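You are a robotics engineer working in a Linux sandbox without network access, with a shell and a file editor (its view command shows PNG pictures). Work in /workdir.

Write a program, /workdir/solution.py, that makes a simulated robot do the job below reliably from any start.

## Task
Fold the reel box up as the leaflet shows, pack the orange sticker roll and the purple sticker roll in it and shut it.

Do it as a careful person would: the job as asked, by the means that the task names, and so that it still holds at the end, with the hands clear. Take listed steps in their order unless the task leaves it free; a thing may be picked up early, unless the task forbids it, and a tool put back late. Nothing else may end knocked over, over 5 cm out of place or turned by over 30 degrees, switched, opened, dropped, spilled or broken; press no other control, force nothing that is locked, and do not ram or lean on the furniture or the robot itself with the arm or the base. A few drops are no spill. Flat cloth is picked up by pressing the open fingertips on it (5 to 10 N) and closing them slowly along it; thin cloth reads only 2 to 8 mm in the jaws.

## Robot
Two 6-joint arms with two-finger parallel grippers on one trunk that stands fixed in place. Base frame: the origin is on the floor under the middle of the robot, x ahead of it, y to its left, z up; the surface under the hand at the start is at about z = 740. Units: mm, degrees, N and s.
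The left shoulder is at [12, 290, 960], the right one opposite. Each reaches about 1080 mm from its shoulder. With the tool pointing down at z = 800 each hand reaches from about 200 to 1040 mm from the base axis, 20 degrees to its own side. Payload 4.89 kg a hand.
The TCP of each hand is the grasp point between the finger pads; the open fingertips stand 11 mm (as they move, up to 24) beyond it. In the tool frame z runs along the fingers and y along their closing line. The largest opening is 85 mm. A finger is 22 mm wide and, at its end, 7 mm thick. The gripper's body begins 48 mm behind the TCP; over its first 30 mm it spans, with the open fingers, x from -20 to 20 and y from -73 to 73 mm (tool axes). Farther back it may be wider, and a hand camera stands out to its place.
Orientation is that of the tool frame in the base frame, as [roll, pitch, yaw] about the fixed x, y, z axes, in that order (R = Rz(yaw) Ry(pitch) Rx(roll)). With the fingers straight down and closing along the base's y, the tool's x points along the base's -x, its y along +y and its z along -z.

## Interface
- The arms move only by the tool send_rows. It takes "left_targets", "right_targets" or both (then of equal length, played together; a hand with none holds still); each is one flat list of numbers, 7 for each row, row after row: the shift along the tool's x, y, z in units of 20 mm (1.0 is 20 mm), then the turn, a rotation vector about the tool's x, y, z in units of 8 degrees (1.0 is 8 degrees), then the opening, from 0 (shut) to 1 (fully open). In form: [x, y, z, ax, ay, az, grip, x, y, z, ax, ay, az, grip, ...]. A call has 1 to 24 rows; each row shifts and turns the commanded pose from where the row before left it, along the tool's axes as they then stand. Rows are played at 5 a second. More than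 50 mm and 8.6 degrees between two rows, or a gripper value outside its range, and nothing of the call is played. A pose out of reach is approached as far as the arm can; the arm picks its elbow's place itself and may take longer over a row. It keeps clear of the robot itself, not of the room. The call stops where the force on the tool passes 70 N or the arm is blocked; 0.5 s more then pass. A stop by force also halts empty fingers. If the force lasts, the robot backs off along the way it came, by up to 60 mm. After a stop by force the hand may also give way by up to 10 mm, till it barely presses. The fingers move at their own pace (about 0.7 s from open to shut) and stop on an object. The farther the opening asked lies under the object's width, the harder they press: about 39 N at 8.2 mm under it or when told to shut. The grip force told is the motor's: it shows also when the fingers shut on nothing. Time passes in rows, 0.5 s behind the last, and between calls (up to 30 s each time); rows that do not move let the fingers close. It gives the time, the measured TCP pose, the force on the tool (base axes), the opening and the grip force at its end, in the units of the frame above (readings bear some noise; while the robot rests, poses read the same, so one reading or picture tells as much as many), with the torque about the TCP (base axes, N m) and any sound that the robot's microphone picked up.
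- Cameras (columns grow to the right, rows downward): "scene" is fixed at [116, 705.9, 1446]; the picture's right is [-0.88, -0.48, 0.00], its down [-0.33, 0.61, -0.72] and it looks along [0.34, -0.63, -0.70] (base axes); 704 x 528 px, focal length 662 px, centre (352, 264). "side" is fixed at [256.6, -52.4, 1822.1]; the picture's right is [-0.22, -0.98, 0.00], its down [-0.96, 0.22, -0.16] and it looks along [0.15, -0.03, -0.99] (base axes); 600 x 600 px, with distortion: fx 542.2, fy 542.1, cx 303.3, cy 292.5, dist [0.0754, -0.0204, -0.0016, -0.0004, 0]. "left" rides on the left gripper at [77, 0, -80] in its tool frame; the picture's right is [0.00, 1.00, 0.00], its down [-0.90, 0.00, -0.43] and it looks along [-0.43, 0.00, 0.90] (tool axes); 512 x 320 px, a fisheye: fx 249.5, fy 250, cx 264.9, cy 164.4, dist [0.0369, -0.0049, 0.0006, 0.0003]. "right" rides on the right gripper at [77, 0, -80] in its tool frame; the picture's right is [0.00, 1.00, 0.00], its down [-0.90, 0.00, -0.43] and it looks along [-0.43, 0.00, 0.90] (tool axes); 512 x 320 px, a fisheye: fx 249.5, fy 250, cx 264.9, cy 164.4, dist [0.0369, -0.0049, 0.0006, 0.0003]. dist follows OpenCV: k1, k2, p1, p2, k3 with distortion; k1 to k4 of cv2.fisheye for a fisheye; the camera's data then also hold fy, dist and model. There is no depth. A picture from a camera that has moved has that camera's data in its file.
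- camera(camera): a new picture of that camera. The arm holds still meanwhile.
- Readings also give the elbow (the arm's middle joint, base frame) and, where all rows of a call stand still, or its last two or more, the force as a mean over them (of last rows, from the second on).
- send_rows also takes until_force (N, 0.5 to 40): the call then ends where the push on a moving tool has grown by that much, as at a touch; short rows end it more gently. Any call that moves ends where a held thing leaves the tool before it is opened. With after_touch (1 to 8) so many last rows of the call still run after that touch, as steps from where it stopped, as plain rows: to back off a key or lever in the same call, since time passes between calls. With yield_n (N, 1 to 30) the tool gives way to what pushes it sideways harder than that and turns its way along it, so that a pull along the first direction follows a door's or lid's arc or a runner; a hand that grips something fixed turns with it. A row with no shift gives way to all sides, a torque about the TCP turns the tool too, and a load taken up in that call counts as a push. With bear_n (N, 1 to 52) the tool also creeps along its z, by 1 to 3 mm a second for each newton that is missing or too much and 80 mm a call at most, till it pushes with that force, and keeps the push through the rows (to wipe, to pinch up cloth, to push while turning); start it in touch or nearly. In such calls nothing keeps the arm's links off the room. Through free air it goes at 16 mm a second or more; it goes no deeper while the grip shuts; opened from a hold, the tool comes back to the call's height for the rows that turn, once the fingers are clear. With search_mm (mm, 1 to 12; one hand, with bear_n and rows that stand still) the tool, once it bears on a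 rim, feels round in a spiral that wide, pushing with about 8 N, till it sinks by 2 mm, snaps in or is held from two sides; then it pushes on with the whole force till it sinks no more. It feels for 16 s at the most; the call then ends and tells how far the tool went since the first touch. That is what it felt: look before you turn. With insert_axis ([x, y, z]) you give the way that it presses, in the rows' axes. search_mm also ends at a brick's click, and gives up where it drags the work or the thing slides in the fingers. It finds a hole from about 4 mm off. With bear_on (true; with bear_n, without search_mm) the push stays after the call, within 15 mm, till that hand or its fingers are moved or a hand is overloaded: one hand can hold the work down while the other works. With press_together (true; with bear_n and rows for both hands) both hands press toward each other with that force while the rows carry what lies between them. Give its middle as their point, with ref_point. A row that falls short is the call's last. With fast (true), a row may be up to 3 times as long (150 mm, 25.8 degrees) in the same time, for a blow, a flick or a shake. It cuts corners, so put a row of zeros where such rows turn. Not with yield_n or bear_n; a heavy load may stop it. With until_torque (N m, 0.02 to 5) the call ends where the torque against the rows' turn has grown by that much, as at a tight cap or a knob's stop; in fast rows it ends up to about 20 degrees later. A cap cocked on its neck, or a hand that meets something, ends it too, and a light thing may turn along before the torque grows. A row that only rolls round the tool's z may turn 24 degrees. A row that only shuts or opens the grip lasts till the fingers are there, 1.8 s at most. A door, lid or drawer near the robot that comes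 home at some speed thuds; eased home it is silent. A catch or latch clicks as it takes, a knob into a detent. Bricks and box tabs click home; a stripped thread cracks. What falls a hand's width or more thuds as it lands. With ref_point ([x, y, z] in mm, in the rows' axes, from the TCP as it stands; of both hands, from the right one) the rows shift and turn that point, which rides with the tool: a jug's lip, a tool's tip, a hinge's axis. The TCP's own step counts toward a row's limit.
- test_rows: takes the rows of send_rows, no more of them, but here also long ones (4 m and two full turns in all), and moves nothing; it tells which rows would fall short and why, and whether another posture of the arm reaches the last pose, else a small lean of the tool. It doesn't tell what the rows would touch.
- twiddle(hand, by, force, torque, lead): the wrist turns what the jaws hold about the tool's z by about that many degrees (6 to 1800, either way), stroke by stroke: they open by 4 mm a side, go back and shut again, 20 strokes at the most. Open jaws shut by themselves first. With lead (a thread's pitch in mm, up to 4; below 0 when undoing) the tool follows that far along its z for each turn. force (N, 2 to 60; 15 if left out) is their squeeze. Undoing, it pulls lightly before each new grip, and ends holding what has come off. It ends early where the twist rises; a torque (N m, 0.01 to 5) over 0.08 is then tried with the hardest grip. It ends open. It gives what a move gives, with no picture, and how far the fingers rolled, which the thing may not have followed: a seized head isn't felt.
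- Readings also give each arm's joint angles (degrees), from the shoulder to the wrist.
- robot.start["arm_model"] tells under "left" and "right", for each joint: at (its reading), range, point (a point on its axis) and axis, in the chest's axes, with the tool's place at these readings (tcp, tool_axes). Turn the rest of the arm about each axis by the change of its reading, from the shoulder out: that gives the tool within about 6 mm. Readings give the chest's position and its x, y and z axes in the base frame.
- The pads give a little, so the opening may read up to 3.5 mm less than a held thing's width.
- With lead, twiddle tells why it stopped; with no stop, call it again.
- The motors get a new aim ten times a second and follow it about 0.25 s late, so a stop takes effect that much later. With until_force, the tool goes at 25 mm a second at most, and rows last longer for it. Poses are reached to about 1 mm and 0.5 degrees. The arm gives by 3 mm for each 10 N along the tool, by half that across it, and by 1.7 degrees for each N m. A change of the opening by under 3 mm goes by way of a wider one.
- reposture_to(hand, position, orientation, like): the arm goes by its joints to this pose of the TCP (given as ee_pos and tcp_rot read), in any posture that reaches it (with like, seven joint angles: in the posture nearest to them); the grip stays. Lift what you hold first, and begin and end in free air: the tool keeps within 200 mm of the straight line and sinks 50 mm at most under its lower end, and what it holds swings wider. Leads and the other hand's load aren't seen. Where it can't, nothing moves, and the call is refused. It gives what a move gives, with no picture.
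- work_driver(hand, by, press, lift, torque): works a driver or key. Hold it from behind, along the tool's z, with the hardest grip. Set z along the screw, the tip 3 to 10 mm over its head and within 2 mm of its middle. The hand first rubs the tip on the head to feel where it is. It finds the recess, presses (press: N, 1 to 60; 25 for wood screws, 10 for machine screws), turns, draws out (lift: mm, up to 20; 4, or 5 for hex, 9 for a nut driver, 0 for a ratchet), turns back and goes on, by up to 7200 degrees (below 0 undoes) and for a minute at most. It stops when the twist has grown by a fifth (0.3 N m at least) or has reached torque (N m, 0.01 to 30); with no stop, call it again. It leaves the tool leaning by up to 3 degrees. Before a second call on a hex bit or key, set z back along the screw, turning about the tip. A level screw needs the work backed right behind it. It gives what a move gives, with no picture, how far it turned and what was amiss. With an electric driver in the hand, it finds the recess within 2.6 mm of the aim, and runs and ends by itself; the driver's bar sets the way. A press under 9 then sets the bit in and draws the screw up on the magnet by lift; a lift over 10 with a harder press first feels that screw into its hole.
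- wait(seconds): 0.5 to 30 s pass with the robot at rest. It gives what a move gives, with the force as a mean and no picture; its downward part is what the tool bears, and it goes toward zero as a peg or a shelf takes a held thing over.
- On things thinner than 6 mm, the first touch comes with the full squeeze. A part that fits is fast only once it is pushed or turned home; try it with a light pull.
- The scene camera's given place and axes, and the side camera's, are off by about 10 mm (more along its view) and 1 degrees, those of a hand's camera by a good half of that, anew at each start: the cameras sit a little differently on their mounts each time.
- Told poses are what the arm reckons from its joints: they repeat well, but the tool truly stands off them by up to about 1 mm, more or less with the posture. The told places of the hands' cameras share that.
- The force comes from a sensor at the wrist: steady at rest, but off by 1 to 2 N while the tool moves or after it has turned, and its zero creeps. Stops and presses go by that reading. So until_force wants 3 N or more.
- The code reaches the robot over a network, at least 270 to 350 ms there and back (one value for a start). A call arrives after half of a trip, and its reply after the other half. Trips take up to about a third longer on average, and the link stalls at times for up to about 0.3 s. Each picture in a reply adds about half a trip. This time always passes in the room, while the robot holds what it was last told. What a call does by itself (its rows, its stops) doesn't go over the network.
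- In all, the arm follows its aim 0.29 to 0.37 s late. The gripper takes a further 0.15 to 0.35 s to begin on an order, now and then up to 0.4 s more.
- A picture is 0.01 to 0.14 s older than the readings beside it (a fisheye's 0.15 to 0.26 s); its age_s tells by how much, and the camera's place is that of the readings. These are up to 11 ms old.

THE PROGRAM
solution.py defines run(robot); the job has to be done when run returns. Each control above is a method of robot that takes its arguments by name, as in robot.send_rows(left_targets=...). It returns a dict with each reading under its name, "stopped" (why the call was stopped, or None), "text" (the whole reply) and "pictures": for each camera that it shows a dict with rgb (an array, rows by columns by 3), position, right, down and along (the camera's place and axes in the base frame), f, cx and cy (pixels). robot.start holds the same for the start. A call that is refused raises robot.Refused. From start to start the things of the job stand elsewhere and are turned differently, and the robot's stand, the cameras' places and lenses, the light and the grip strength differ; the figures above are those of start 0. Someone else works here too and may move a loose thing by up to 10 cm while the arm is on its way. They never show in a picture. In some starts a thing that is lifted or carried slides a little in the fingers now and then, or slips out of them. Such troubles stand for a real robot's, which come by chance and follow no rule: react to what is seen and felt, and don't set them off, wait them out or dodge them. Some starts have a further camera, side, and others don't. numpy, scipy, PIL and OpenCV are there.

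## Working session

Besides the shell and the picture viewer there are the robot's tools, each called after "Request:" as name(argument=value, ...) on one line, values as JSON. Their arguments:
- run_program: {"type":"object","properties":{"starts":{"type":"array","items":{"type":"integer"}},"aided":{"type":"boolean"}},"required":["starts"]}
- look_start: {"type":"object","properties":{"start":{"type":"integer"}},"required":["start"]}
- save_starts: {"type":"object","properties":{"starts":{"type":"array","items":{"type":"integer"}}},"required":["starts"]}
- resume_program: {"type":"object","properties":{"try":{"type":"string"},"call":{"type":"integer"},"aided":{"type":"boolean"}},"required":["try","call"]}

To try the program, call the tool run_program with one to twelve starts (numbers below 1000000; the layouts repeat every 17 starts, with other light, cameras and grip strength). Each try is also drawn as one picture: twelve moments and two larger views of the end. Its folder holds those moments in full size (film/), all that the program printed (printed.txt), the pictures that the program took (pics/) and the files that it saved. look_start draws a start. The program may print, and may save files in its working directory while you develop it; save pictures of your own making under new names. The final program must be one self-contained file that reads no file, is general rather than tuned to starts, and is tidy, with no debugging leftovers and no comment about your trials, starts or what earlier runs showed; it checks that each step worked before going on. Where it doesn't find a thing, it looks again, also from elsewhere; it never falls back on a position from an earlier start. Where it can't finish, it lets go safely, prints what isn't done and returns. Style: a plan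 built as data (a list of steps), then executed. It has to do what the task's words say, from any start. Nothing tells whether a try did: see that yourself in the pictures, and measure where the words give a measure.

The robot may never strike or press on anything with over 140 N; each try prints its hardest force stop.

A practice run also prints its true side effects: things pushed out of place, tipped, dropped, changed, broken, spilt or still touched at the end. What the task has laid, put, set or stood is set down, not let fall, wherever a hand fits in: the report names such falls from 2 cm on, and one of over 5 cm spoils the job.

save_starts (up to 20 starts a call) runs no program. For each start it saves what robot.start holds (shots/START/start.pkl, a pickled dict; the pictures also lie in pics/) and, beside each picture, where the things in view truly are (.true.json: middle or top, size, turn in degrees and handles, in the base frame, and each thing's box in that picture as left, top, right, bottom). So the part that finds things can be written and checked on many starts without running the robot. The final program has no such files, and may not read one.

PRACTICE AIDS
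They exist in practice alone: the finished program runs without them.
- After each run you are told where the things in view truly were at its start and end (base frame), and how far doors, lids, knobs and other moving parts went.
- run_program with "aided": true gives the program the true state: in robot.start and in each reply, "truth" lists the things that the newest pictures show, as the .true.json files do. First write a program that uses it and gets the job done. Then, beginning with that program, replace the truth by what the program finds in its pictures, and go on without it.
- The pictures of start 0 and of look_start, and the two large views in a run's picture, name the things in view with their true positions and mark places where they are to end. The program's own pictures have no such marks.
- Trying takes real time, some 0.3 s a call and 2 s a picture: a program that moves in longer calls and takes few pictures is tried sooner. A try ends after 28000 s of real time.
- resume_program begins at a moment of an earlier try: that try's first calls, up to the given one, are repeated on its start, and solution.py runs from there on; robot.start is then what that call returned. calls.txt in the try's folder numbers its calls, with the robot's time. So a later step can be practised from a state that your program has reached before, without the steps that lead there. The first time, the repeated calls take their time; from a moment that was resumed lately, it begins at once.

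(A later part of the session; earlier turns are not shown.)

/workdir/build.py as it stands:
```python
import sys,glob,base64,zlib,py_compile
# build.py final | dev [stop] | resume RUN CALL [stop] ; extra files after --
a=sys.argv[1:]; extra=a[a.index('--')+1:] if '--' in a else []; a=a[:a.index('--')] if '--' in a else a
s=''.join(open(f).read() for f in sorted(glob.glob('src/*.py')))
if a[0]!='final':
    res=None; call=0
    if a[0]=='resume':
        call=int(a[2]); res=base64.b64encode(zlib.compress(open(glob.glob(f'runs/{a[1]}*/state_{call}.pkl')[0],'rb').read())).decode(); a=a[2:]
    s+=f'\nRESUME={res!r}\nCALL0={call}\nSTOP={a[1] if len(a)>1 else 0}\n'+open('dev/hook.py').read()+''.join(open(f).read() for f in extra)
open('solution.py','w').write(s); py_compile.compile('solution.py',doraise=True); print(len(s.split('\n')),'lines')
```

```bash
cd /workdir && cat src/g_pack.py src/h_plan.py
```

```text
# ----------------------------------------------------------------------- packing

GRASP_OPENING, GRASP_HEIGHT, LOW_CARRY, HIGH_CARRY = 76, 4, 32, 70
ROLL_LIMITS, KEPT_FREE = (34, 18), (-28, -12)


def roll_pose(spot, height, azimuth, lean, opening):
    """The pose that holds a roll at spot with the fingertips at that height over the table."""
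    side = np.array([*cs(azimuth), 0])
    along = DOWN - side * np.tan(np.radians(lean))
    tip = np.array([*spot, TABLE + height]) + side * (GRASP_HEIGHT - ROLL_HEIGHT / 2) * np.tan(np.radians(lean))
    return tool_pose(tip, along, side, 2 * ROLL_RADIUS)._replace(opening=opening)


def choose_grasp(job, colour):
    """The hand, azimuth and lean that leave the fingers and the hand most room at a roll."""
    spot, rim = job.rolls[colour], job.box.rim()[0]
    others = [other for name, other in job.rolls.items() if name != colour]
    lean = 12 if look_up(job.room.clear, spot) < 130 else 0
    fingers = [(x, y, 15) for x in (-11, 11) for y in (-50, 50)]
    body = [(0, -73, -50), (0, 73, -50), (100, -30, -80), (100, 30, -80), (-70, -30, -85), (-70, 30, -85)]

    def merit(grasp):
        hand, azimuth = grasp
        pose = roll_pose(spot, GRASP_HEIGHT, azimuth, lean, GRASP_OPENING)
        low, high = (pose.place + np.array(points) @ pose.axes.T for points in (fingers, body))
        gaps = [25, look_up(job.room.clear, np.vstack([low, high])).min(),
                np.linalg.norm(np.vstack([low, high])[:, None] - rim, axis=2).min(),
                *(np.linalg.norm(low[:, :2] - other, axis=1).min() - ROLL_RADIUS for other in others)]
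        reach = reach_margin(hand, np.array([*spot, TABLE + HOVER]), pose.axes[:, 2])
        return (min(gaps) + 2 * min(reach, 12) - abs(azimuth - 180) / 40
                - np.linalg.norm(spot - SHOULDER[hand]) / 100)

    return *max(((hand, azimuth) for hand in HANDS for azimuth in range(105, 256, 15)), key=merit), lean


def seek_roll(job, colour):
    if colour not in job.rolls and not any(colour in job.note_rolls(job.survey(rows)) for rows in SURVEYS):
        raise Trouble(f"the {colour} roll is not in sight")


def spot_in_box(job, colour):
    return job.box.local(np.array([*job.rolls[colour], TABLE]))[:2]


def free_spot(taken):
    """The spot on the box's floor that is clearest of a roll at taken, the wings and the flap; and by how much."""
    spots = np.mgrid[-34:35, -18:19].reshape(2, -1).T
    gaps = np.minimum(np.min(ROLL_LIMITS - np.abs(spots), axis=1),
                      np.linalg.norm(spots - taken, axis=1) - 2 * ROLL_RADIUS)
    return spots[np.argmax(gaps)], gaps.max()


def stowed(job, colour):
    """Whether a roll is seen in the box, out of the lid's way and leaving room for one that is still to come."""
    if colour not in job.rolls:
        return False
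    spot = spot_in_box(job, colour)
    return np.all(np.abs(spot) < np.add(ROLL_LIMITS, (2, 17))) and (job.packed - {colour} or free_spot(spot)[1] > 2)


def pick_roll(job, colour):
    """Hover over a roll, following it till it is seen to lie under the hand, then grip it."""
    arms = job.arms

    def pose(height, opening):
        return roll_pose(spot, height, azimuth, lean, opening)

    def lies_under(*heights):
        if not arms.travel({hand: [pose(height, GRASP_OPENING) for height in heights]}):
            raise Trouble(f"the {colour} roll is out of reach")
        del job.rolls[colour]
        if colour not in job.note_rolls(job.views([hand])):
            raise Trouble(f"the {colour} roll is gone")
        return np.linalg.norm(job.rolls[colour] - spot) < 15

    for _ in range(3):
        spot, (hand, azimuth, lean) = job.rolls[colour], choose_grasp(job, colour)
        role = "lid" if hand == job.box.hands["lid"] else "front"
        job.rise(280)
        job.stand_aside(OTHER[role], (spot[1], job.box.place[1]))
        if lies_under(280, 150):
            spot = job.rolls[colour]
            if lies_under(60):
                break
    else:
        raise Trouble(f"the {colour} roll does not stay in its place")
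    spot = job.rolls.pop(colour)
    if arms.move({hand: [pose(55, GRASP_OPENING), pose(GRASP_HEIGHT, GRASP_OPENING)]}, until_force=6):
        raise Trouble("something lies under a finger")
    arms.move({hand: [pose(GRASP_HEIGHT, 0)] * 7})
    if abs(arms.width(hand) - 2 * ROLL_RADIUS) > 7:
        raise Trouble(f"the fingers have missed the {colour} roll")
    return role, spot, azimuth, lean


def carry_path(start, goal):
    """Spots and heights that lead from start round the lid and over a wall to goal (box frame)."""
    x, y = start
    path = [(x, y, LOW_CARRY if max(abs(x), abs(y)) > 140 else HIGH_CARRY)]
    if y > 50 and np.hypot(x, y) > 80:
        x = np.copysign(max(abs(x), 170), x)
        path += [(x, y, LOW_CARRY), (x, 0, LOW_CARRY)]
        y = 0
    scale = min(140 / max(abs(x), abs(y), 1), 1)
    return path + [(x * scale, y * scale, path[-1][2]), (x * scale, y * scale, HIGH_CARRY), (*goal, HIGH_CARRY)]


def carry_in(job, colour, goal):
    """Carry a roll low to the box and set it down on the box's floor."""
    role, spot, azimuth, lean = pick_roll(job, colour)
    arms, box, hand = job.arms, job.box, job.box.hands[role]
    square = np.degrees(np.arctan2(*(box.axes @ TO_ROBOT)[1::-1]))

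    def pose(x, y, height, heading=square):
        return roll_pose(box.point((x, y, 0))[:2], height, heading, lean, 0)

    path = carry_path(box.local(np.array([*spot, TABLE]))[:2], goal)
    floor = GRASP_HEIGHT + 2 * HALF_CARD
    arms.move({hand: [pose(*point, azimuth) for point in path[:-1]] + [pose(*path[-1])]}, step=25, swing=6)
    arms.wait(0.5)
    try:
        if arms.astray(hand):
            raise Trouble("the box is out of reach")
        job.glance(role)
        if arms.move({hand: [pose(*goal, floor + 14)]}, until_force=5):
            raise Trouble(f"the {colour} roll meets something in the box")
    except Trouble:
        arms.move({hand: [pose(*goal, HIGH_CARRY)] + [pose(*point[:2], HIGH_CARRY, azimuth)
                                                      for point in path[-2::-1]]}, step=25)
        raise
    arms.move({hand: [pose(*goal, floor - 2)]}, step=2, until_force=4)
    arms.move({hand: [arms.shifted(hand, opening=2 * ROLL_RADIUS + 10)] * 5})
    job.rise(150, [hand])


def draw_roll(job, colour, goal):
    """Dip a corner of the shut fingers into the core of a roll in the box, and draw the roll to goal."""
    start = spot_in_box(job, colour)
    way = np.append(unit(goal - start), 0)
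    worker = max((Stance(role, (*(start - 5 * way[:2]), 32), DOWN - 0.36 * way, way * np.copysign(1, -way[0]))
                  for role in OTHER), key=lambda stance: job.stance_margin(job.box.place[None], stance))
    arms, hand = job.arms, job.box.hands[worker.role]
    job.stand_aside(OTHER[worker.role], [job.box.place[1]])
    job.take_stances([worker])
    arms.move({hand: [arms.shifted(hand, (0, 0, -18))]}, step=2, until_force=3)
    arms.move({hand: [arms.shifted(hand, job.box.axes @ (*(goal - start), 1))]}, step=4)
    job.rise(150, [hand])


def pack(job, *colours):
    """Put these rolls into the box, unless they are seen to lie well in it already."""
    for colour in colours:
        seek_roll(job, colour)
        if not stowed(job, colour):
            job.packed.discard(colour)
            bring = draw_roll if np.abs(spot_in_box(job, colour)).max() < SIDE_X - ROLL_RADIUS / 2 else carry_in
            bring(job, colour, free_spot(spot_in_box(job, *job.packed) if job.packed else KEPT_FREE)[0])
            job.look()
            if not stowed(job, colour):
                raise Trouble(f"the {colour} roll does not lie well in the box")
        job.packed.add(colour)


# -------------------------------------------------------------------------- plan

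TOUCH = 3.0


def holding(role, x, y, z=-10, lean=(0, 0.45), camera_side=None):
    """Shut fingers that press the box down, the hand leaning to its own side."""
    return Stance(role, (x, y, z), (lean[0], -lean[1] * OWN_SIDE[role][1], -1), camera_side or OWN_SIDE[role])


def steadying(role):
    """Open fingers that press down the flat end of the blank on the hand's own side."""
    way = OWN_SIDE[role][1]
    return Stance(role, (0, 220 if role == "lid" else -155, -7), (0, -0.3 * way, -1), OWN_SIDE[role], FULL)


def side_step(side):
    sign = SIGN[side]
    ways = [(Stance(role, (137 * sign, 0, TOUCH)),
             holding(OTHER[role], -40 * sign, 0, -10, (0.2 * sign, 0.45), TO_ROBOT),
             Stance(role, (45 * sign, 0, 36))) for role in ("front", "lid")]
    ears = {f"{side} {end} ear": (-80, -35, 30) for end in ("front", "back")}
    return Step("sides", f"fold up the {side} side", fold_side, (side,), ways,
                {f"{side} side": (80, 91, 110), **ears})


def ear_step(side, end):
    way = 1 if end == "back" else -1
    ways = [(Stance(role, (126 * SIGN[side], 116 * way, 25)), steadying(OTHER[role]),
             Stance(role, ear_spot(side, way, 20))) for role in (("lid", "front") if way > 0 else ("front",))]
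    return Step("ears", f"fold in the {side} {end} ear", fold_ear, (side, way), ways,
                {f"{side} {end} ear": (70, 90, 140), f"{side} side": (60, 86, 110)})


def square_step(side):
    ways = [(Stance(role, (112 * SIGN[side], 0, 35)), steadying(OTHER[role])) for role in ("front", "lid")]
    return Step("squaring", f"set the {side} side upright", square_side, (side,), ways, {f"{side} side": (84, 91, 105)})


def lift_step(wall, role, top, folds):
    end = OWN_SIDE[role][1]
    ways = [(Stance(role, *at_wall_edge(sign, end, 0, -4, TOUCH)),
             holding(OTHER[role], -20 * sign, 45 * end, -10, (0.2 * sign, 0.3)),
             Stance(role, *at_wall_edge(sign, end, top))) for sign in (1, -1)]
    return Step(f"{wall} edge", f"lift the {wall} off the table", lift_wall, (top,), ways, folds)


def wing_step(side):
    way = (Stance("lid", *at_flap(38, 4, 40, 90)), Stance("front", *by_wing(side, WING + 15, 10)),
           Stance("lid", *at_flap(38, 4, 0, -20)))
    return Step("wings", f"fold in the {side} wing", fold_wing, (side,), [way],
                {f"{side} wing": (85, 93, 115), "back wall": (20, 38, 70), "lid": (-15, 0, 35)})


PLAN = [
    Step("survey", "find the blank and the rolls", find_things),
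    side_step("far"),
    side_step("near"),
    ear_step("far", "front"),
    ear_step("near", "front"),
    ear_step("far", "back"),
    ear_step("near", "back"),
    square_step("far"),
    square_step("near"),
    lift_step("front wall", "front", 54, {"front wall": (14, 22, 95)}),
    Step("front wall", "fold up the front wall", raise_front, (),
         [(Stance("front", (0, -198, 5), DOWN, TO_FRONT), holding("lid", 0, 30))],
         {"front wall": (35, 52, 95), "wall top": (10, 40, 100), "inner wall": (-25, 5, 60)}),
    Step("inner wall", "roll the inner wall over and click its tabs in", roll_over, (),
         [(Stance("front", *astride(-210, 65, 20)), holding("lid", 0, 30))],
         {"front wall": (82, 90, 100), "wall top": (60, 90, 130), "inner wall": (60, 90, 130)}),
    lift_step("back wall", "lid", 66, {"back wall": (11, 18, 70), "lid": (-20, -3, 20)}),
    Step("back wall", "stand the back wall up", raise_back, (),
         [(Stance("lid", *at_flap(18, 24, 40, 90)), holding("front", 0, 10, -7), Stance("lid", *at_flap(88, 15, 0)))],
         {"back wall": (26, 38, 70), "lid": (-15, 0, 35), "flap": (-20, 0, 30)}),
    wing_step("far"),
    wing_step("near"),
    Step("flap", "fold in the flap", fold_flap, (),
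         [(Stance("lid", *at_flap(38, 4, 40, 90)), holding("front", 0, 0, -7), Stance("lid", *at_flap(38, 95, 0)))],
         {"flap": (35, 50, 80), "back wall": (20, 38, 70), "lid": (-15, 0, 35)}),
    Step("orange", "pack the orange roll", pack, ("orange",)),
    Step("purple", "pack the purple roll", pack, ("purple",)),
    Step("contents", "see that both rolls lie well in the box", pack, ("orange", "purple")),
    Step("lid", "shut the lid", shut, (),
         [(Stance("lid", (0, 330, 200), (0, -0.5, -0.87), TO_LID),
           Stance("front", (0, -76.5, 40), (0, 0.35, -1), TO_FRONT),
           Stance("lid", *behind_lid(50, 130, 45, 47, 40)), Stance("lid", *over_hinge(174)))],
         {"back wall": (80, 89, 100), "lid": (82, 93, 105), "flap": (0, 87, 180)}),
]
ATTEMPTS = 5


def run(robot):
    """Work through the plan; of the steps of one stage, those that have room go first."""
    job, steps = Job(robot), list(PLAN)
    while steps:
        peers = [step for step in steps if step.stage == steps[0].stage]
        if len(peers) > 1:
            steps[:len(peers)] = sorted(peers, key=lambda step: -min(job.margin(step)[0], 0))
        for attempt in range(ATTEMPTS):
            try:
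                if attempt and job.room and job.room.clear is not None:
                    job.look({name: job.box.folds[name] for name in steps[0].folds})
                job.perform(steps, 12 * attempt)
                print("Done:", steps.pop(0).name)
                break
            except (Trouble, robot.Refused) as trouble:
                print(f"Trouble with '{steps[0].name}': {trouble}")
                job.let_go()
        else:
            print("Not done:", "; ".join(step.name for step in steps))
            return
    print("The box is folded, packed and shut.")
```

```bash
cd /workdir && rm -rf src_v4 && cp -r src src_v4 && python3 build.py final && cat dev/hook.py && cat sm.sh
```

```text
1448 lines


# ---- development hook
import traceback as _tb, pickle as _pk, json as _js
_print=print
def print(*a):
    with open('log.txt','a') as f: _print(*a,file=f)
    if str(a[0]).startswith(('Trouble','Not done','The box')): _print(*a)
np.set_printoptions(precision=1,suppress=True,linewidth=200)
class _Proxy:
    def __init__(s,r): s.r=r; s.start=r.start; s.Refused=r.Refused; s.T={}; s.n=CALL0; s.t=0; s.note(r.start); s.n=CALL0
    def note(s,r):
        s.n+=1; s.t=r.get('t',s.t)
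        for a in r.get('truth') or []: s.T[a['name'].replace('reel box ','')]=a
        odd=[l[:200] for l in r.get('text','').split('\n') if l and not l.startswith(('stops so far','taken','left_','right_','chest','t:','left joints','right joints'))]
        if odd and r is not s.start: print('   TEXT',s.n,s.t,odd)
        return r
    def __getattr__(s,k): return lambda **kw:s.note(getattr(s.r,k)(**kw))
def _truth(job,name):
    m={'far':'right','near':'left'} if job.box.mirror>0 else {'far':'left','near':'right'}
    n=' '.join(m.get(w,w) for w in name.split()).replace('wing','lid wing').replace('flap','lid flap')
    return job.arms.robot.T.get(n,{}).get('now',np.nan)
def _wrap():
    look,slide,perform,fit,meas=Job.look,Job.slide,Job.perform,fit_edges,measure
    def measure2(v,b,c):
        r=meas(v,b,c); _S['q']=r[1]
        if r[1]<.9: print('   low agreement',round(r[1],2),r[0].place,{k:round(r[0].folds[k]) for k in c})
        return r
    globals()['measure']=measure2
    def look2(s,c={}):
        look(s,c); b=s.arms.robot.T.get('reel box'); e=s.box.place-[*b['centre'][:2],b['yaw']] if b else ''
        print(f"  look q{_S['q']:.2f}",s.box.place,e,*[f"{''.join(w[0] for w in k.split())}={s.box.folds[k]:.0f}/{_truth(s,k):.0f}" for k in c])
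    def slide2(s,h,p): print('  slide',h.role,round(h.tip[0]),s.box.place,'->',p); slide(s,h,p)
    def perform2(s,steps,*a):
        r=s.arms.robot; i=_S['n']-len(steps)
        print(f'# {i} {steps[0].name} call {r.n} t {r.t:.0f}', s.margin(steps[0]).round() if steps[0].ways else '')
        if i: _pk.dump(dict(i=i,todo=[x.name for x in steps],place=s.box.place,folds=s.box.folds,rolls=s.rolls,packed=s.packed,cams={h:vars(c) for h,c in s.cameras.items()},aim={h:tuple(p) for h,p in s.arms.aim.items()},clear=np.uint8(np.minimum(s.room.clear,250)),inside=np.int8(np.clip(s.room.inside,-120,120))),open(f'state_{r.n}.pkl','wb'))
        perform(s,steps,*a)
    def glance2(s,role):
        def fit2(*a,**k):
            r=fit(*a,**k); print(f'  glance q{r[1]:.2f}',r[0].place-s.box.place); return r
        globals()['fit_edges']=fit2
        try: glance(s,role)
        finally: globals()['fit_edges']=fit
    glance=Job.glance; note=Job.note_rolls
    def note2(s,v):
        old=dict(s.rolls); f=note(s,v)
        for c,p in f.items():
            if c not in old and s.box.folds['flap']>20: print('  roll',c,spot_in_box(s,c))
            elif c in old and np.linalg.norm(p-old[c])>20 and c not in s.packed: print('  roll',c,'jumped',old[c],p)
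        return f
    Job.note_rolls=note2
    Job.look,Job.slide,Job.perform,Job.glance=look2,slide2,perform2,glance2
    if RESUME:
        import base64,zlib
        st=_pk.loads(zlib.decompress(base64.b64decode(RESUME))); init=Job.__init__
        def init2(s,r):
            init(s,r); s.box=Box(st['place'],st['folds']); s.rolls=st['rolls']; s.packed=set(st['packed'])
            for h in HANDS: vars(s.cameras[h]).update(st['cams'][h]); s.arms.aim[h]=Pose(*st['aim'][h])
            s.room=Room.__new__(Room); s.room.clear=np.float32(st['clear']); s.room.inside=np.float32(st['inside'])
        Job.__init__=init2
    if STOP: del PLAN[STOP:]
    _S['n']=len(PLAN)
    if 'FROM' in globals(): del PLAN[:FROM]
    elif RESUME: PLAN[:]=[x for x in PLAN if x.name in st['todo']] if 'todo' in st else PLAN[st['i']+(st['i']>9):]
_S={}; _run=run
def run(robot):
    _wrap()
    try: _run(_Proxy(robot))
    except Exception: print('Trouble: crash',_tb.format_exc()[-900:])
#!/bin/bash
# one line per step
for d in runs/$1*; do echo $d; python3 - $d/log.txt <<'PY'
import sys,re
out=[]
for l in open(sys.argv[1]):
    l=re.sub(r'\s+',' ',l).strip()
    if l.startswith('Done'): continue
    if l.startswith('#'):
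        m=re.match(r'# (\d+) (.*) call (\d+) t (\d+) ?(.*)',l); w=[x for x in m[2].split() if x not in('the','fold','up','in','and')]
        out.append(f"{' '.join(w[:3])} @{m[3]} {m[5].replace('.','')}")
    elif l.startswith('glance'):
        q=float(l[8:12])
        if q<.8: out[-1]+=' |'+l
    elif l.startswith('look'):
        m=re.match(r'look q(\S+) (\[.*?\]) ?(\[.*?\])?(.*)',l); e=max(abs(float(v)) for v in m[3][1:-1].split()) if m[3] else 0
        out[-1]+=(f' q{m[1]}' if float(m[1])<.9 else '')+(f' ERR{m[3]}' if 2<e<358 else '')+(m[4].replace('/nan','') or ' '+m[2])
    elif 'as much as was asked' in l: out[-1]+=' touch'
    elif 'heard' in l: out[-1]+=' '+l[l.index('heard'):-2]
    else: out[-1]+=' |'+re.sub(r"Trouble with '.*?'",'TROUBLE',l)[:170]
print('\n'.join(out))
PY
done
```

Request:
run_program(starts=[212,215,216,204,206,207,209,208,210,205,211,213], aided=false)

```text
start 212: the program ran to its end; ended at 828 s after 386 calls; force stops 0; side effects: none; picture: runs/079_start212/film.png
truly, at the start (base frame, mm): reel box middle [511.0, 233.0, 741.0], turned -12.0 degrees; sticker roll middle [359.0, 5.0, 750.0], turned -58.0 degrees; reel box inside top [511.0, 235.0, 743.0], turned -12.0 degrees; sticker roll middle [681.0, -52.0, 750.0], turned -68.0 degrees; reel box lid flap middle [573.0, 521.0, 741.0], turned to 0.0 degrees (shut 90.0, open 0.0); reel box lid middle [553.0, 430.0, 741.0], turned to 0.0 degrees (shut 90.0, open 0.0); reel box right lid wing middle [640.0, 415.0, 741.0], turned to 0.0 degrees (shut 90.0, open 0.0); reel box left lid wing middle [468.0, 451.0, 741.0], turned to 0.0 degrees (shut 90.0, open 0.0); reel box back wall middle [533.0, 334.0, 741.0], turned to -0.0 degrees (shut 90.0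, open 0.0); reel box right back ear middle [628.0, 313.0, 741.0], turned to 0.0 degrees (shut 90.0, open 0.0); reel box left back ear middle [437.0, 354.0, 741.0], turned to 0.0 degrees (shut 90.0, open 0.0); reel box inner wall middle [478.0, 79.0, 741.0], turned to 0.0 degrees (shut 90.0, open 0.0); leaflet middle [806.0, 227.0, 873.0], turned -75.0 degrees; reel box right side middle [607.0, 213.0, 741.0], turned to -0.0 degrees (shut 90.0, open 0.0); reel box right front ear middle [585.0, 110.0, 741.0], turned to -0.0 degrees (shut 90.0, open 0.0); reel box wall top middle [484.0, 105.0, 741.0], turned to -0.0 degrees (shut 90.0, open 0.0)
truly, at the end (base frame, mm): reel box middle [477.0, 195.0, 741.0], turned 0.0 degrees; sticker roll middle [503.0, 208.0, 753.0], turned -57.0 degrees; reel box inside top [477.0, 197.0, 743.0], turned 0.0 degrees; sticker roll middle [450.0, 183.0, 753.0], turned -68.0 degrees; reel box wall top middle [478.0, 119.0, 790.0], turned to 86.3 degrees (shut 90.0, open 0.0); reel box lid flap middle [478.0, 127.0, 769.0], turned to 86.7 degrees (shut 90.0, open 0.0); reel box lid middle [477.0, 202.0, 789.0], turned to 92.9 degrees (shut 90.0, open 0.0); reel box front wall middle [478.0, 116.0, 766.0], turned to 89.4 degrees (shut 90.0, open 0.0); reel box inner wall middle [478.0, 123.0, 766.0], turned to 92.8 degrees (shut 90.0, open 0.0); reel box left front ear middle [433.0, 119.0, 765.0], turned to 89.6 degrees (shut 90.0, open 0.0); reel box right front ear middle [522.0, 119.0, 765.0], turned to 89.6 degrees (shut 90.0, open 0.0); reel box left lid wing middle [410.0, 199.0, 771.0], turned to 97.2 degrees (shut 90.0, open 0.0); reel box right lid wing middle [545.0, 200.0, 771.0], turned to 94.7 degrees (shut 90.0, open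 0.0); reel box back wall middle [477.0, 275.0, 766.0], turned to 87.4 degrees (shut 90.0, open 0.0); reel box left side middle [404.0, 195.0, 766.0], turned to 91.2 degrees (shut 90.0, open 0.0); reel box right side middle [550.0, 195.0, 766.0], turned to 91.6 degrees (shut 90.0, open 0.0)
truly, parts that move: reel box lid flap turns from 90 (shut) to 0 (open) degrees: 0 at the start, 0 to 100.3 on the way, 86.7 at the end; reel box lid turns from 90 (shut) to 0 (open) degrees: 0 at the start, -3.1 to 92.9 on the way, 92.9 at the end; reel box right lid wing turns from 90 (shut) to 0 (open) degrees: 0 at the start, 0 to 159.6 on the way, 94.7 at the end; reel box left lid wing turns from 90 (shut) to 0 (open) degrees: 0 at the start, -0.2 to 164 on the way, 97.2 at the end; reel box back wall turns from 90 (shut) to 0 (open) degrees: -0 at the start, -0.1 to 90.5 on the way, 87.4 at the end; reel box right back ear turns from 90 (shut) to 0 (open) degrees: 0 at the start, -72.5 to 156.7 on the way, 89.5 at the end; reel box left back ear turns from 90 (shut) to 0 (open) degrees: 0 at the start, -74.8 to 158.3 on the way, 89.5 at the end; reel box inner wall turns from 90 (shut) to 0 (open) degrees: 0 at the start, 0 to 109.4 on the way, 92.8 at the end
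Done: find the blank and the rolls
Done: fold up the far side
Done: fold up the near side
Done: fold in the far front ear
Done: fold in the near front ear
Done: fold in the far back ear
Done: fold in the near back ear
Done: set the far side upright
Done: set the near side upright
Done: lift the front wall off the table
Done: fold up the front wall
Done: roll the inner wall over and click its tabs in
Done: lift the back wall off the table
Done: stand the back wall up
Done: fold in the near wing
Done: fold in the far wing
Done: fold in the flap
Done: pack the orange roll
Done: pack the purple roll
Done: see that both rolls lie well in the box
Done: shut the lid
The box is folded, packed and shut.

start 215: the program ran to its end; ended at 849 s after 387 calls; force stops 0; side effects: none; picture: runs/079_start215/film.png
truly, at the start (base frame, mm): reel box middle [397.0, 118.0, 741.0], turned -9.0 degrees; sticker roll middle [419.0, -134.0, 750.0], turned 21.0 degrees; reel box inside top [397.0, 119.0, 743.0], turned -9.0 degrees; sticker roll middle [613.0, -18.0, 750.0], turned 22.0 degrees; leaflet middle [705.0, 260.0, 873.0], turned -100.0 degrees; reel box right back ear middle [510.0, 203.0, 741.0], turned to 0.0 degrees (shut 90.0, open 0.0); reel box right lid wing middle [517.0, 305.0, 741.0], turned to 0.0 degrees (shut 90.0, open 0.0); reel box right side middle [494.0, 101.0, 741.0], turned to -0.0 degrees (shut 90.0, open 0.0); reel box lid middle [430.0, 316.0, 741.0], turned to 0.0 degrees (shut 90.0, open 0.0); reel box back wall middle [414.0, 219.0, 741.0], turned to -0.0 degrees (shut 90.0, open 0.0); reel box lid flap middle [445.0, 408.0, 741.0], turned to 0.0 degrees (shut 90.0, open 0.0); reel box right front ear middle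 [476.0, -2.0, 741.0], turned to -0.0 degrees (shut 90.0, open 0.0); reel box inner wall middle [371.0, -38.0, 741.0], turned to 0.0 degrees (shut 90.0, open 0.0); reel box wall top middle [375.0, -11.0, 741.0], turned to -0.0 degrees (shut 90.0, open 0.0); reel box left lid wing middle [344.0, 334.0, 741.0], turned to 0.0 degrees (shut 90.0, open 0.0); reel box front wall middle [380.0, 16.0, 741.0], turned to -0.0 degrees (shut 90.0, open 0.0)
truly, at the end (base frame, mm): reel box middle [406.0, 88.0, 741.0], turned -2.0 degrees; sticker roll middle [433.0, 101.0, 753.0], turned 20.0 degrees; reel box inside top [406.0, 89.0, 743.0], turned -2.0 degrees; sticker roll middle [378.0, 76.0, 753.0], turned -10.0 degrees; reel box wall top middle [404.0, 12.0, 790.0], turned to 88.7 degrees (shut 90.0, open 0.0); reel box lid middle [407.0, 95.0, 788.0], turned to 93.4 degrees (shut 90.0, open 0.0); reel box lid flap middle [404.0, 20.0, 768.0], turned to 86.2 degrees (shut 90.0, open 0.0); reel box front wall middle [404.0, 8.0, 766.0], turned to 89.4 degrees (shut 90.0, open 0.0); reel box inner wall middle [404.0, 15.0, 766.0], turned to 90.4 degrees (shut 90.0, open 0.0); reel box right front ear middle [448.0, 10.0, 765.0], turned to 89.6 degrees (shut 90.0, open 0.0); reel box left front ear middle [360.0, 13.0, 765.0], turned to 89.6 degrees (shut 90.0, open 0.0); reel box right lid wing middle [474.0, 90.0, 770.0], turned to 95.1 degrees (shut 90.0, open 0.0); reel box left lid wing middle [339.0, 94.0, 770.0], turned to 96.8 degrees (shut 90.0, open 0.0); reel box back wall middle [409.0, 168.0, 766.0], turned to 87.5 degrees (shut 90.0, open 0.0); reel box right side middle [480.0, 85.0, 766.0], turned to 91.5 degrees (shut 90.0, open 0.0); reel box left side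 middle [333.0, 90.0, 766.0], turned to 91.5 degrees (shut 90.0, open 0.0)
truly, parts that move: reel box right back ear turns from 90 (shut) to 0 (open) degrees: 0 at the start, -75.1 to 155.7 on the way, 89.5 at the end; reel box right lid wing turns from 90 (shut) to 0 (open) degrees: 0 at the start, 0 to 160.2 on the way, 95.1 at the end; reel box right side turns from 90 (shut) to 0 (open) degrees: -0 at the start, -0 to 159.7 on the way, 91.5 at the end; reel box lid turns from 90 (shut) to 0 (open) degrees: 0 at the start, -4.1 to 93.4 on the way, 93.4 at the end; reel box back wall turns from 90 (shut) to 0 (open) degrees: -0 at the start, -0.1 to 90.6 on the way, 87.5 at the end; reel box lid flap turns from 90 (shut) to 0 (open) degrees: 0 at the start, 0 to 101 on the way, 86.2 at the end; reel box right front ear turns from 90 (shut) to 0 (open) degrees: -0 at the start, -75.1 to 156.3 on the way, 89.6 at the end; reel box inner wall turns from 90 (shut) to 0 (open) degrees: 0 at the start, 0 to 108.4 on the way, 90.4 at the end
Done: find the blank and the rolls
Done: fold up the near side
Done: fold up the far side
Done: fold in the far front ear
Done: fold in the near front ear
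Done: fold in the far back ear
Done: fold in the near back ear
Done: set the far side upright
Done: set the near side upright
Done: lift the front wall off the table
Done: fold up the front wall
Done: roll the inner wall over and click its tabs in
Done: lift the back wall off the table
Done: stand the back wall up
Done: fold in the far wing
Done: fold in the near wing
Done: fold in the flap
Done: pack the orange roll
Done: pack the purple roll
Done: see that both rolls lie well in the box
Done: shut the lid
The box is folded, packed and shut.

start 216: the program ran to its end; ended at 842 s after 370 calls; force stops 0; side effects: none; picture: runs/079_start216/film.png
truly, at the start (base frame, mm): reel box middle [433.0, 136.0, 741.0], turned -18.0 degrees; sticker roll middle [263.0, -63.0, 750.0], turned -144.0 degrees; reel box inside top [434.0, 138.0, 743.0], turned -18.0 degrees; sticker roll middle [387.0, -102.0, 750.0], turned 81.0 degrees; leaflet middle [713.0, 0.0, 873.0], turned -88.0 degrees; reel box lid middle [496.0, 327.0, 741.0], turned to 0.0 degrees (shut 90.0, open 0.0); reel box lid flap middle [525.0, 416.0, 741.0], turned to 0.0 degrees (shut 90.0, open 0.0); reel box right lid wing middle [580.0, 302.0, 741.0], turned to 0.0 degrees (shut 90.0, open 0.0); reel box left lid wing middle [414.0, 358.0, 741.0], turned to 0.0 degrees (shut 90.0, open 0.0); reel box back wall middle [465.0, 234.0, 741.0], turned to -0.0 degrees (shut 90.0, open 0.0); reel box right back ear middle [558.0, 203.0, 741.0], turned to 0.0 degrees (shut 90.0, open 0.0); reel box left back ear middle [372.0, 264.0, 741.0], turned to 0.0 degrees (shut 90.0, open 0.0); reel box right front ear middle [493.0, 6.0, 741.0], turned to -0.0 degrees (shut 90.0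, open 0.0); reel box right side middle [526.0, 105.0, 741.0], turned to -0.0 degrees (shut 90.0, open 0.0); reel box left side middle [340.0, 167.0, 741.0], turned to -0.0 degrees (shut 90.0, open 0.0); reel box inner wall middle [384.0, -14.0, 741.0], turned to 0.0 degrees (shut 90.0, open 0.0)
truly, at the end (base frame, mm): reel box middle [446.0, 140.0, 741.0], turned 17.0 degrees; sticker roll middle [470.0, 159.0, 753.0], turned -128.0 degrees; reel box inside top [446.0, 142.0, 743.0], turned 17.0 degrees; sticker roll middle [423.0, 120.0, 753.0], turned 97.0 degrees; reel box wall top middle [468.0, 67.0, 790.0], turned to 88.0 degrees (shut 90.0, open 0.0); reel box lid middle [444.0, 147.0, 788.0], turned to 93.9 degrees (shut 90.0, open 0.0); reel box front wall middle [469.0, 64.0, 766.0], turned to 89.4 degrees (shut 90.0, open 0.0); reel box lid flap middle [465.0, 75.0, 767.0], turned to 85.8 degrees (shut 90.0, open 0.0); reel box inner wall middle [467.0, 71.0, 766.0], turned to 91.2 degrees (shut 90.0, open 0.0); reel box right front ear middle [510.0, 80.0, 765.0], turned to 89.6 degrees (shut 90.0, open 0.0); reel box left front ear middle [425.0, 55.0, 765.0], turned to 89.6 degrees (shut 90.0, open 0.0); reel box right lid wing middle [510.0, 164.0, 769.0], turned to 95.3 degrees (shut 90.0, open 0.0); reel box left lid wing middle [380.0, 125.0, 769.0], turned to 95.3 degrees (shut 90.0, open 0.0); reel box back wall middle [423.0, 217.0, 766.0], turned to 87.5 degrees (shut 90.0, open 0.0); reel box right side middle [516.0, 161.0, 766.0], turned to 91.5 degrees (shut 90.0, open 0.0); reel box left side middle [376.0, 119.0, 766.0], turned to 91.5 degrees (shut 90.0, open 0.0)
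truly, parts that move: reel box lid turns from 90 (shut) to 0 (open) degrees: 0 at the start, -6.1 to 93.9 on the way, 93.9 at the end; reel box lid flap turns from 90 (shut) to 0 (open) degrees: 0 at the start, 0 to 99.3 on the way, 85.8 at the end; reel box right lid wing turns from 90 (shut) to 0 (open) degrees: 0 at the start, -3.1 to 160.8 on the way, 95.3 at the end; reel box left lid wing turns from 90 (shut) to 0 (open) degrees: 0 at the start, 0 to 160.8 on the way, 95.3 at the end; reel box back wall turns from 90 (shut) to 0 (open) degrees: -0 at the start, -0.1 to 90.5 on the way, 87.5 at the end; reel box right back ear turns from 90 (shut) to 0 (open) degrees: 0 at the start, -75 to 158.1 on the way, 89.5 at the end; reel box left back ear turns from 90 (shut) to 0 (open) degrees: 0 at the start, -73.8 to 156.3 on the way, 89.5 at the end; reel box right front ear turns from 90 (shut) to 0 (open) degrees: -0 at the start, -75.1 to 158.9 on the way, 89.6 at the end
Done: find the blank and the rolls
Done: fold up the far side
Done: fold up the near side
Done: fold in the far front ear
Done: fold in the near front ear
Done: fold in the near back ear
Done: fold in the far back ear
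Done: set the far side upright
Done: set the near side upright
Done: lift the front wall off the table
Done: fold up the front wall
Done: roll the inner wall over and click its tabs in
Done: lift the back wall off the table
Done: stand the back wall up
Done: fold in the far wing
Done: fold in the near wing
Done: fold in the flap
Done: pack the orange roll
Done: pack the purple roll
Done: see that both rolls lie well in the box
Done: shut the lid
The box is folded, packed and shut.

start 204: the program ran to its end; ended at 828 s after 382 calls; force stops 0; side effects: none; picture: runs/079_start204/film.png
truly, at the start (base frame, mm): reel box middle [329.0, 63.0, 741.0], turned -17.0 degrees; sticker roll middle [436.0, -152.0, 750.0], turned -94.0 degrees; reel box inside top [329.0, 65.0, 743.0], turned -17.0 degrees; sticker roll middle [472.0, -287.0, 750.0], turned -150.0 degrees; leaflet middle [707.0, 197.0, 873.0], turned -108.0 degrees; reel box right back ear middle [452.0, 134.0, 741.0], turned to 0.0 degrees (shut 90.0, open 0.0); reel box right side middle [423.0, 35.0, 741.0], turned to -0.0 degrees (shut 90.0, open 0.0); reel box right lid wing middle [471.0, 234.0, 741.0], turned to 0.0 degrees (shut 90.0, open 0.0); reel box back wall middle [358.0, 162.0, 741.0], turned to -0.0 degrees (shut 90.0, open 0.0); reel box lid middle [386.0, 256.0, 741.0], turned to 0.0 degrees (shut 90.0, open 0.0); reel box right front ear middle [393.0, -65.0, 741.0], turned to -0.0 degrees (shut 90.0, open 0.0); reel box lid flap middle [413.0, 346.0, 741.0], turned to 0.0 degrees (shut 90.0, open 0.0); reel box front wall middle [299.0, -36.0, 741.0], turned to -0.0 degrees (shut 90.0, open 0.0); reel box left back ear middle [264.0, 190.0, 741.0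], turned to 0.0 degrees (shut 90.0, open 0.0); reel box left lid wing middle [303.0, 284.0, 741.0], turned to 0.0 degrees (shut 90.0, open 0.0); reel box wall top middle [292.0, -62.0, 741.0], turned to -0.0 degrees (shut 90.0, open 0.0)
truly, at the end (base frame, mm): reel box middle [387.0, 84.0, 741.0], turned -13.0 degrees; sticker roll middle [416.0, 91.0, 753.0], turned -107.0 degrees; reel box inside top [387.0, 86.0, 743.0], turned -13.0 degrees; sticker roll middle [357.0, 77.0, 753.0], turned -162.0 degrees; reel box wall top middle [370.0, 10.0, 790.0], turned to 88.1 degrees (shut 90.0, open 0.0); reel box lid middle [388.0, 91.0, 789.0], turned to 93.2 degrees (shut 90.0, open 0.0); reel box lid flap middle [372.0, 18.0, 768.0], turned to 86.4 degrees (shut 90.0, open 0.0); reel box front wall middle [369.0, 6.0, 766.0], turned to 89.4 degrees (shut 90.0, open 0.0); reel box inner wall middle [371.0, 13.0, 766.0], turned to 91.0 degrees (shut 90.0, open 0.0); reel box left front ear middle [327.0, 20.0, 765.0], turned to 89.6 degrees (shut 90.0, open 0.0); reel box right front ear middle [413.0, 0.0, 765.0], turned to 89.6 degrees (shut 90.0, open 0.0); reel box left lid wing middle [321.0, 103.0, 770.0], turned to 95.6 degrees (shut 90.0, open 0.0); reel box right lid wing middle [454.0, 73.0, 770.0], turned to 95.5 degrees (shut 90.0, open 0.0); reel box back wall middle [404.0, 162.0, 766.0], turned to 87.4 degrees (shut 90.0, open 0.0); reel box left side middle [315.0, 100.0, 766.0], turned to 91.5 degrees (shut 90.0, open 0.0); reel box right side middle [458.0, 68.0, 766.0], turned to 91.6 degrees (shut 90.0, open 0.0)
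truly, parts that move: reel box right back ear turns from 90 (shut) to 0 (open) degrees: 0 at the start, -76 to 158.4 on the way, 89.5 at the end; reel box right side turns from 90 (shut) to 0 (open) degrees: -0 at the start, -0 to 160 on the way, 91.6 at the end; reel box right lid wing turns from 90 (shut) to 0 (open) degrees: 0 at the start, 0 to 160.9 on the way, 95.5 at the end; reel box back wall turns from 90 (shut) to 0 (open) degrees: -0 at the start, -0.1 to 90.5 on the way, 87.4 at the end; reel box lid turns from 90 (shut) to 0 (open) degrees: 0 at the start, -2.2 to 93.2 on the way, 93.2 at the end; reel box right front ear turns from 90 (shut) to 0 (open) degrees: -0 at the start, -76 to 155.9 on the way, 89.6 at the end; reel box lid flap turns from 90 (shut) to 0 (open) degrees: 0 at the start, 0 to 100.4 on the way, 86.4 at the end; reel box front wall turns from 90 (shut) to 0 (open) degrees: -0 at the start, -0.8 to 90.8 on the way, 89.4 at the end
Done: find the blank and the rolls
Done: fold up the far side
Done: fold up the near side
Done: fold in the far front ear
Done: fold in the near front ear
Done: fold in the far back ear
Done: fold in the near back ear
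Done: set the far side upright
Done: set the near side upright
Done: lift the front wall off the table
Done: fold up the front wall
Done: roll the inner wall over and click its tabs in
Done: lift the back wall off the table
Done: stand the back wall up
Done: fold in the near wing
Done: fold in the far wing
Done: fold in the flap
Done: pack the orange roll
Done: pack the purple roll
Done: see that both rolls lie well in the box
Done: shut the lid
The box is folded, packed and shut.

start 206: the program ran to its end; ended at 948 s after 421 calls; force stops 0; side effects: none; picture: runs/079_start206/film.png
truly, at the start (base frame, mm): reel box middle [645.0, 143.0, 741.0], turned 30.0 degrees; sticker roll middle [795.0, -82.0, 750.0], turned -159.0 degrees; reel box inside top [644.0, 144.0, 743.0], turned 30.0 degrees; sticker roll middle [866.0, -169.0, 750.0], turned 114.0 degrees; reel box lid middle [544.0, 317.0, 741.0], turned to -0.0 degrees (shut 90.0, open 0.0); reel box back wall middle [593.0, 232.0, 741.0], turned to -0.0 degrees (shut 90.0, open 0.0); reel box left lid wing middle [466.0, 275.0, 741.0], turned to 0.0 degrees (shut 90.0, open 0.0); reel box left back ear middle [508.0, 182.0, 741.0], turned to 0.0 degrees (shut 90.0, open 0.0); reel box right lid wing middle [618.0, 364.0, 741.0], turned to 0.0 degrees (shut 90.0, open 0.0); reel box lid flap middle [497.0, 398.0, 741.0], turned to 0.0 degrees (shut 90.0, open 0.0); reel box right back ear middle [678.0, 281.0, 741.0], turned to 0.0 degrees (shut 90.0, open 0.0); reel box left front ear middle [612.0, 3.0, 741.0], turned to -0.0 degrees (shut 90.0, open 0.0); reel box left side middle [560.0, 93.0, 741.0], turned to -0.0 degrees (shut 90.0, open 0.0); reel box right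 side middle [729.0, 192.0, 741.0], turned to -0.0 degrees (shut 90.0, open 0.0); reel box inner wall middle [724.0, 6.0, 741.0], turned to 0.0 degrees (shut 90.0, open 0.0); reel box wall top middle [710.0, 30.0, 741.0], turned to -0.0 degrees (shut 90.0, open 0.0)
truly, at the end (base frame, mm): reel box middle [584.0, 103.0, 741.0], turned 22.0 degrees; sticker roll middle [605.0, 126.0, 753.0], turned -137.0 degrees; reel box inside top [584.0, 104.0, 743.0], turned 22.0 degrees; sticker roll middle [564.0, 85.0, 753.0], turned 135.0 degrees; reel box wall top middle [613.0, 32.0, 790.0], turned to 86.7 degrees (shut 90.0, open 0.0); reel box lid middle [582.0, 109.0, 788.0], turned to 93.9 degrees (shut 90.0, open 0.0); reel box front wall middle [614.0, 29.0, 766.0], turned to 89.4 degrees (shut 90.0, open 0.0); reel box inner wall middle [611.0, 36.0, 766.0], turned to 92.4 degrees (shut 90.0, open 0.0); reel box lid flap middle [610.0, 40.0, 766.0], turned to 85.8 degrees (shut 90.0, open 0.0); reel box left front ear middle [571.0, 16.0, 766.0], turned to 89.6 degrees (shut 90.0, open 0.0); reel box right front ear middle [654.0, 49.0, 765.0], turned to 89.6 degrees (shut 90.0, open 0.0); reel box left lid wing middle [521.0, 82.0, 769.0], turned to 98.1 degrees (shut 90.0, open 0.0); reel box right lid wing middle [646.0, 133.0, 769.0], turned to 94.4 degrees (shut 90.0, open 0.0); reel box back wall middle [554.0, 177.0, 766.0], turned to 87.5 degrees (shut 90.0, open 0.0); reel box left side middle [516.0, 75.0, 766.0], turned to 89.9 degrees (shut 90.0, open 0.0); reel box right side middle [652.0, 131.0, 766.0], turned to 91.3 degrees (shut 90.0, open 0.0)
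truly, parts that move: reel box lid turns from 90 (shut) to 0 (open) degrees: -0 at the start, -5.8 to 93.9 on the way, 93.9 at the end; reel box back wall turns from 90 (shut) to 0 (open) degrees: -0 at the start, -0.8 to 90.5 on the way, 87.5 at the end; reel box left lid wing turns from 90 (shut) to 0 (open) degrees: 0 at the start, 0 to 164.2 on the way, 98.1 at the end; reel box left back ear turns from 90 (shut) to 0 (open) degrees: 0 at the start, -72.5 to 156.6 on the way, 89.4 at the end; reel box right lid wing turns from 90 (shut) to 0 (open) degrees: 0 at the start, -2.6 to 158.9 on the way, 94.4 at the end; reel box lid flap turns from 90 (shut) to 0 (open) degrees: 0 at the start, -0.1 to 100.9 on the way, 85.8 at the end; reel box right back ear turns from 90 (shut) to 0 (open) degrees: 0 at the start, -74.4 to 157.9 on the way, 89.5 at the end; reel box left front ear turns from 90 (shut) to 0 (open) degrees: -0 at the start, -72.6 to 98.6 on the way, 89.6 at the end
Done: find the blank and the rolls
Done: fold up the far side
Done: fold up the near side
Done: fold in the near front ear
Done: fold in the far back ear
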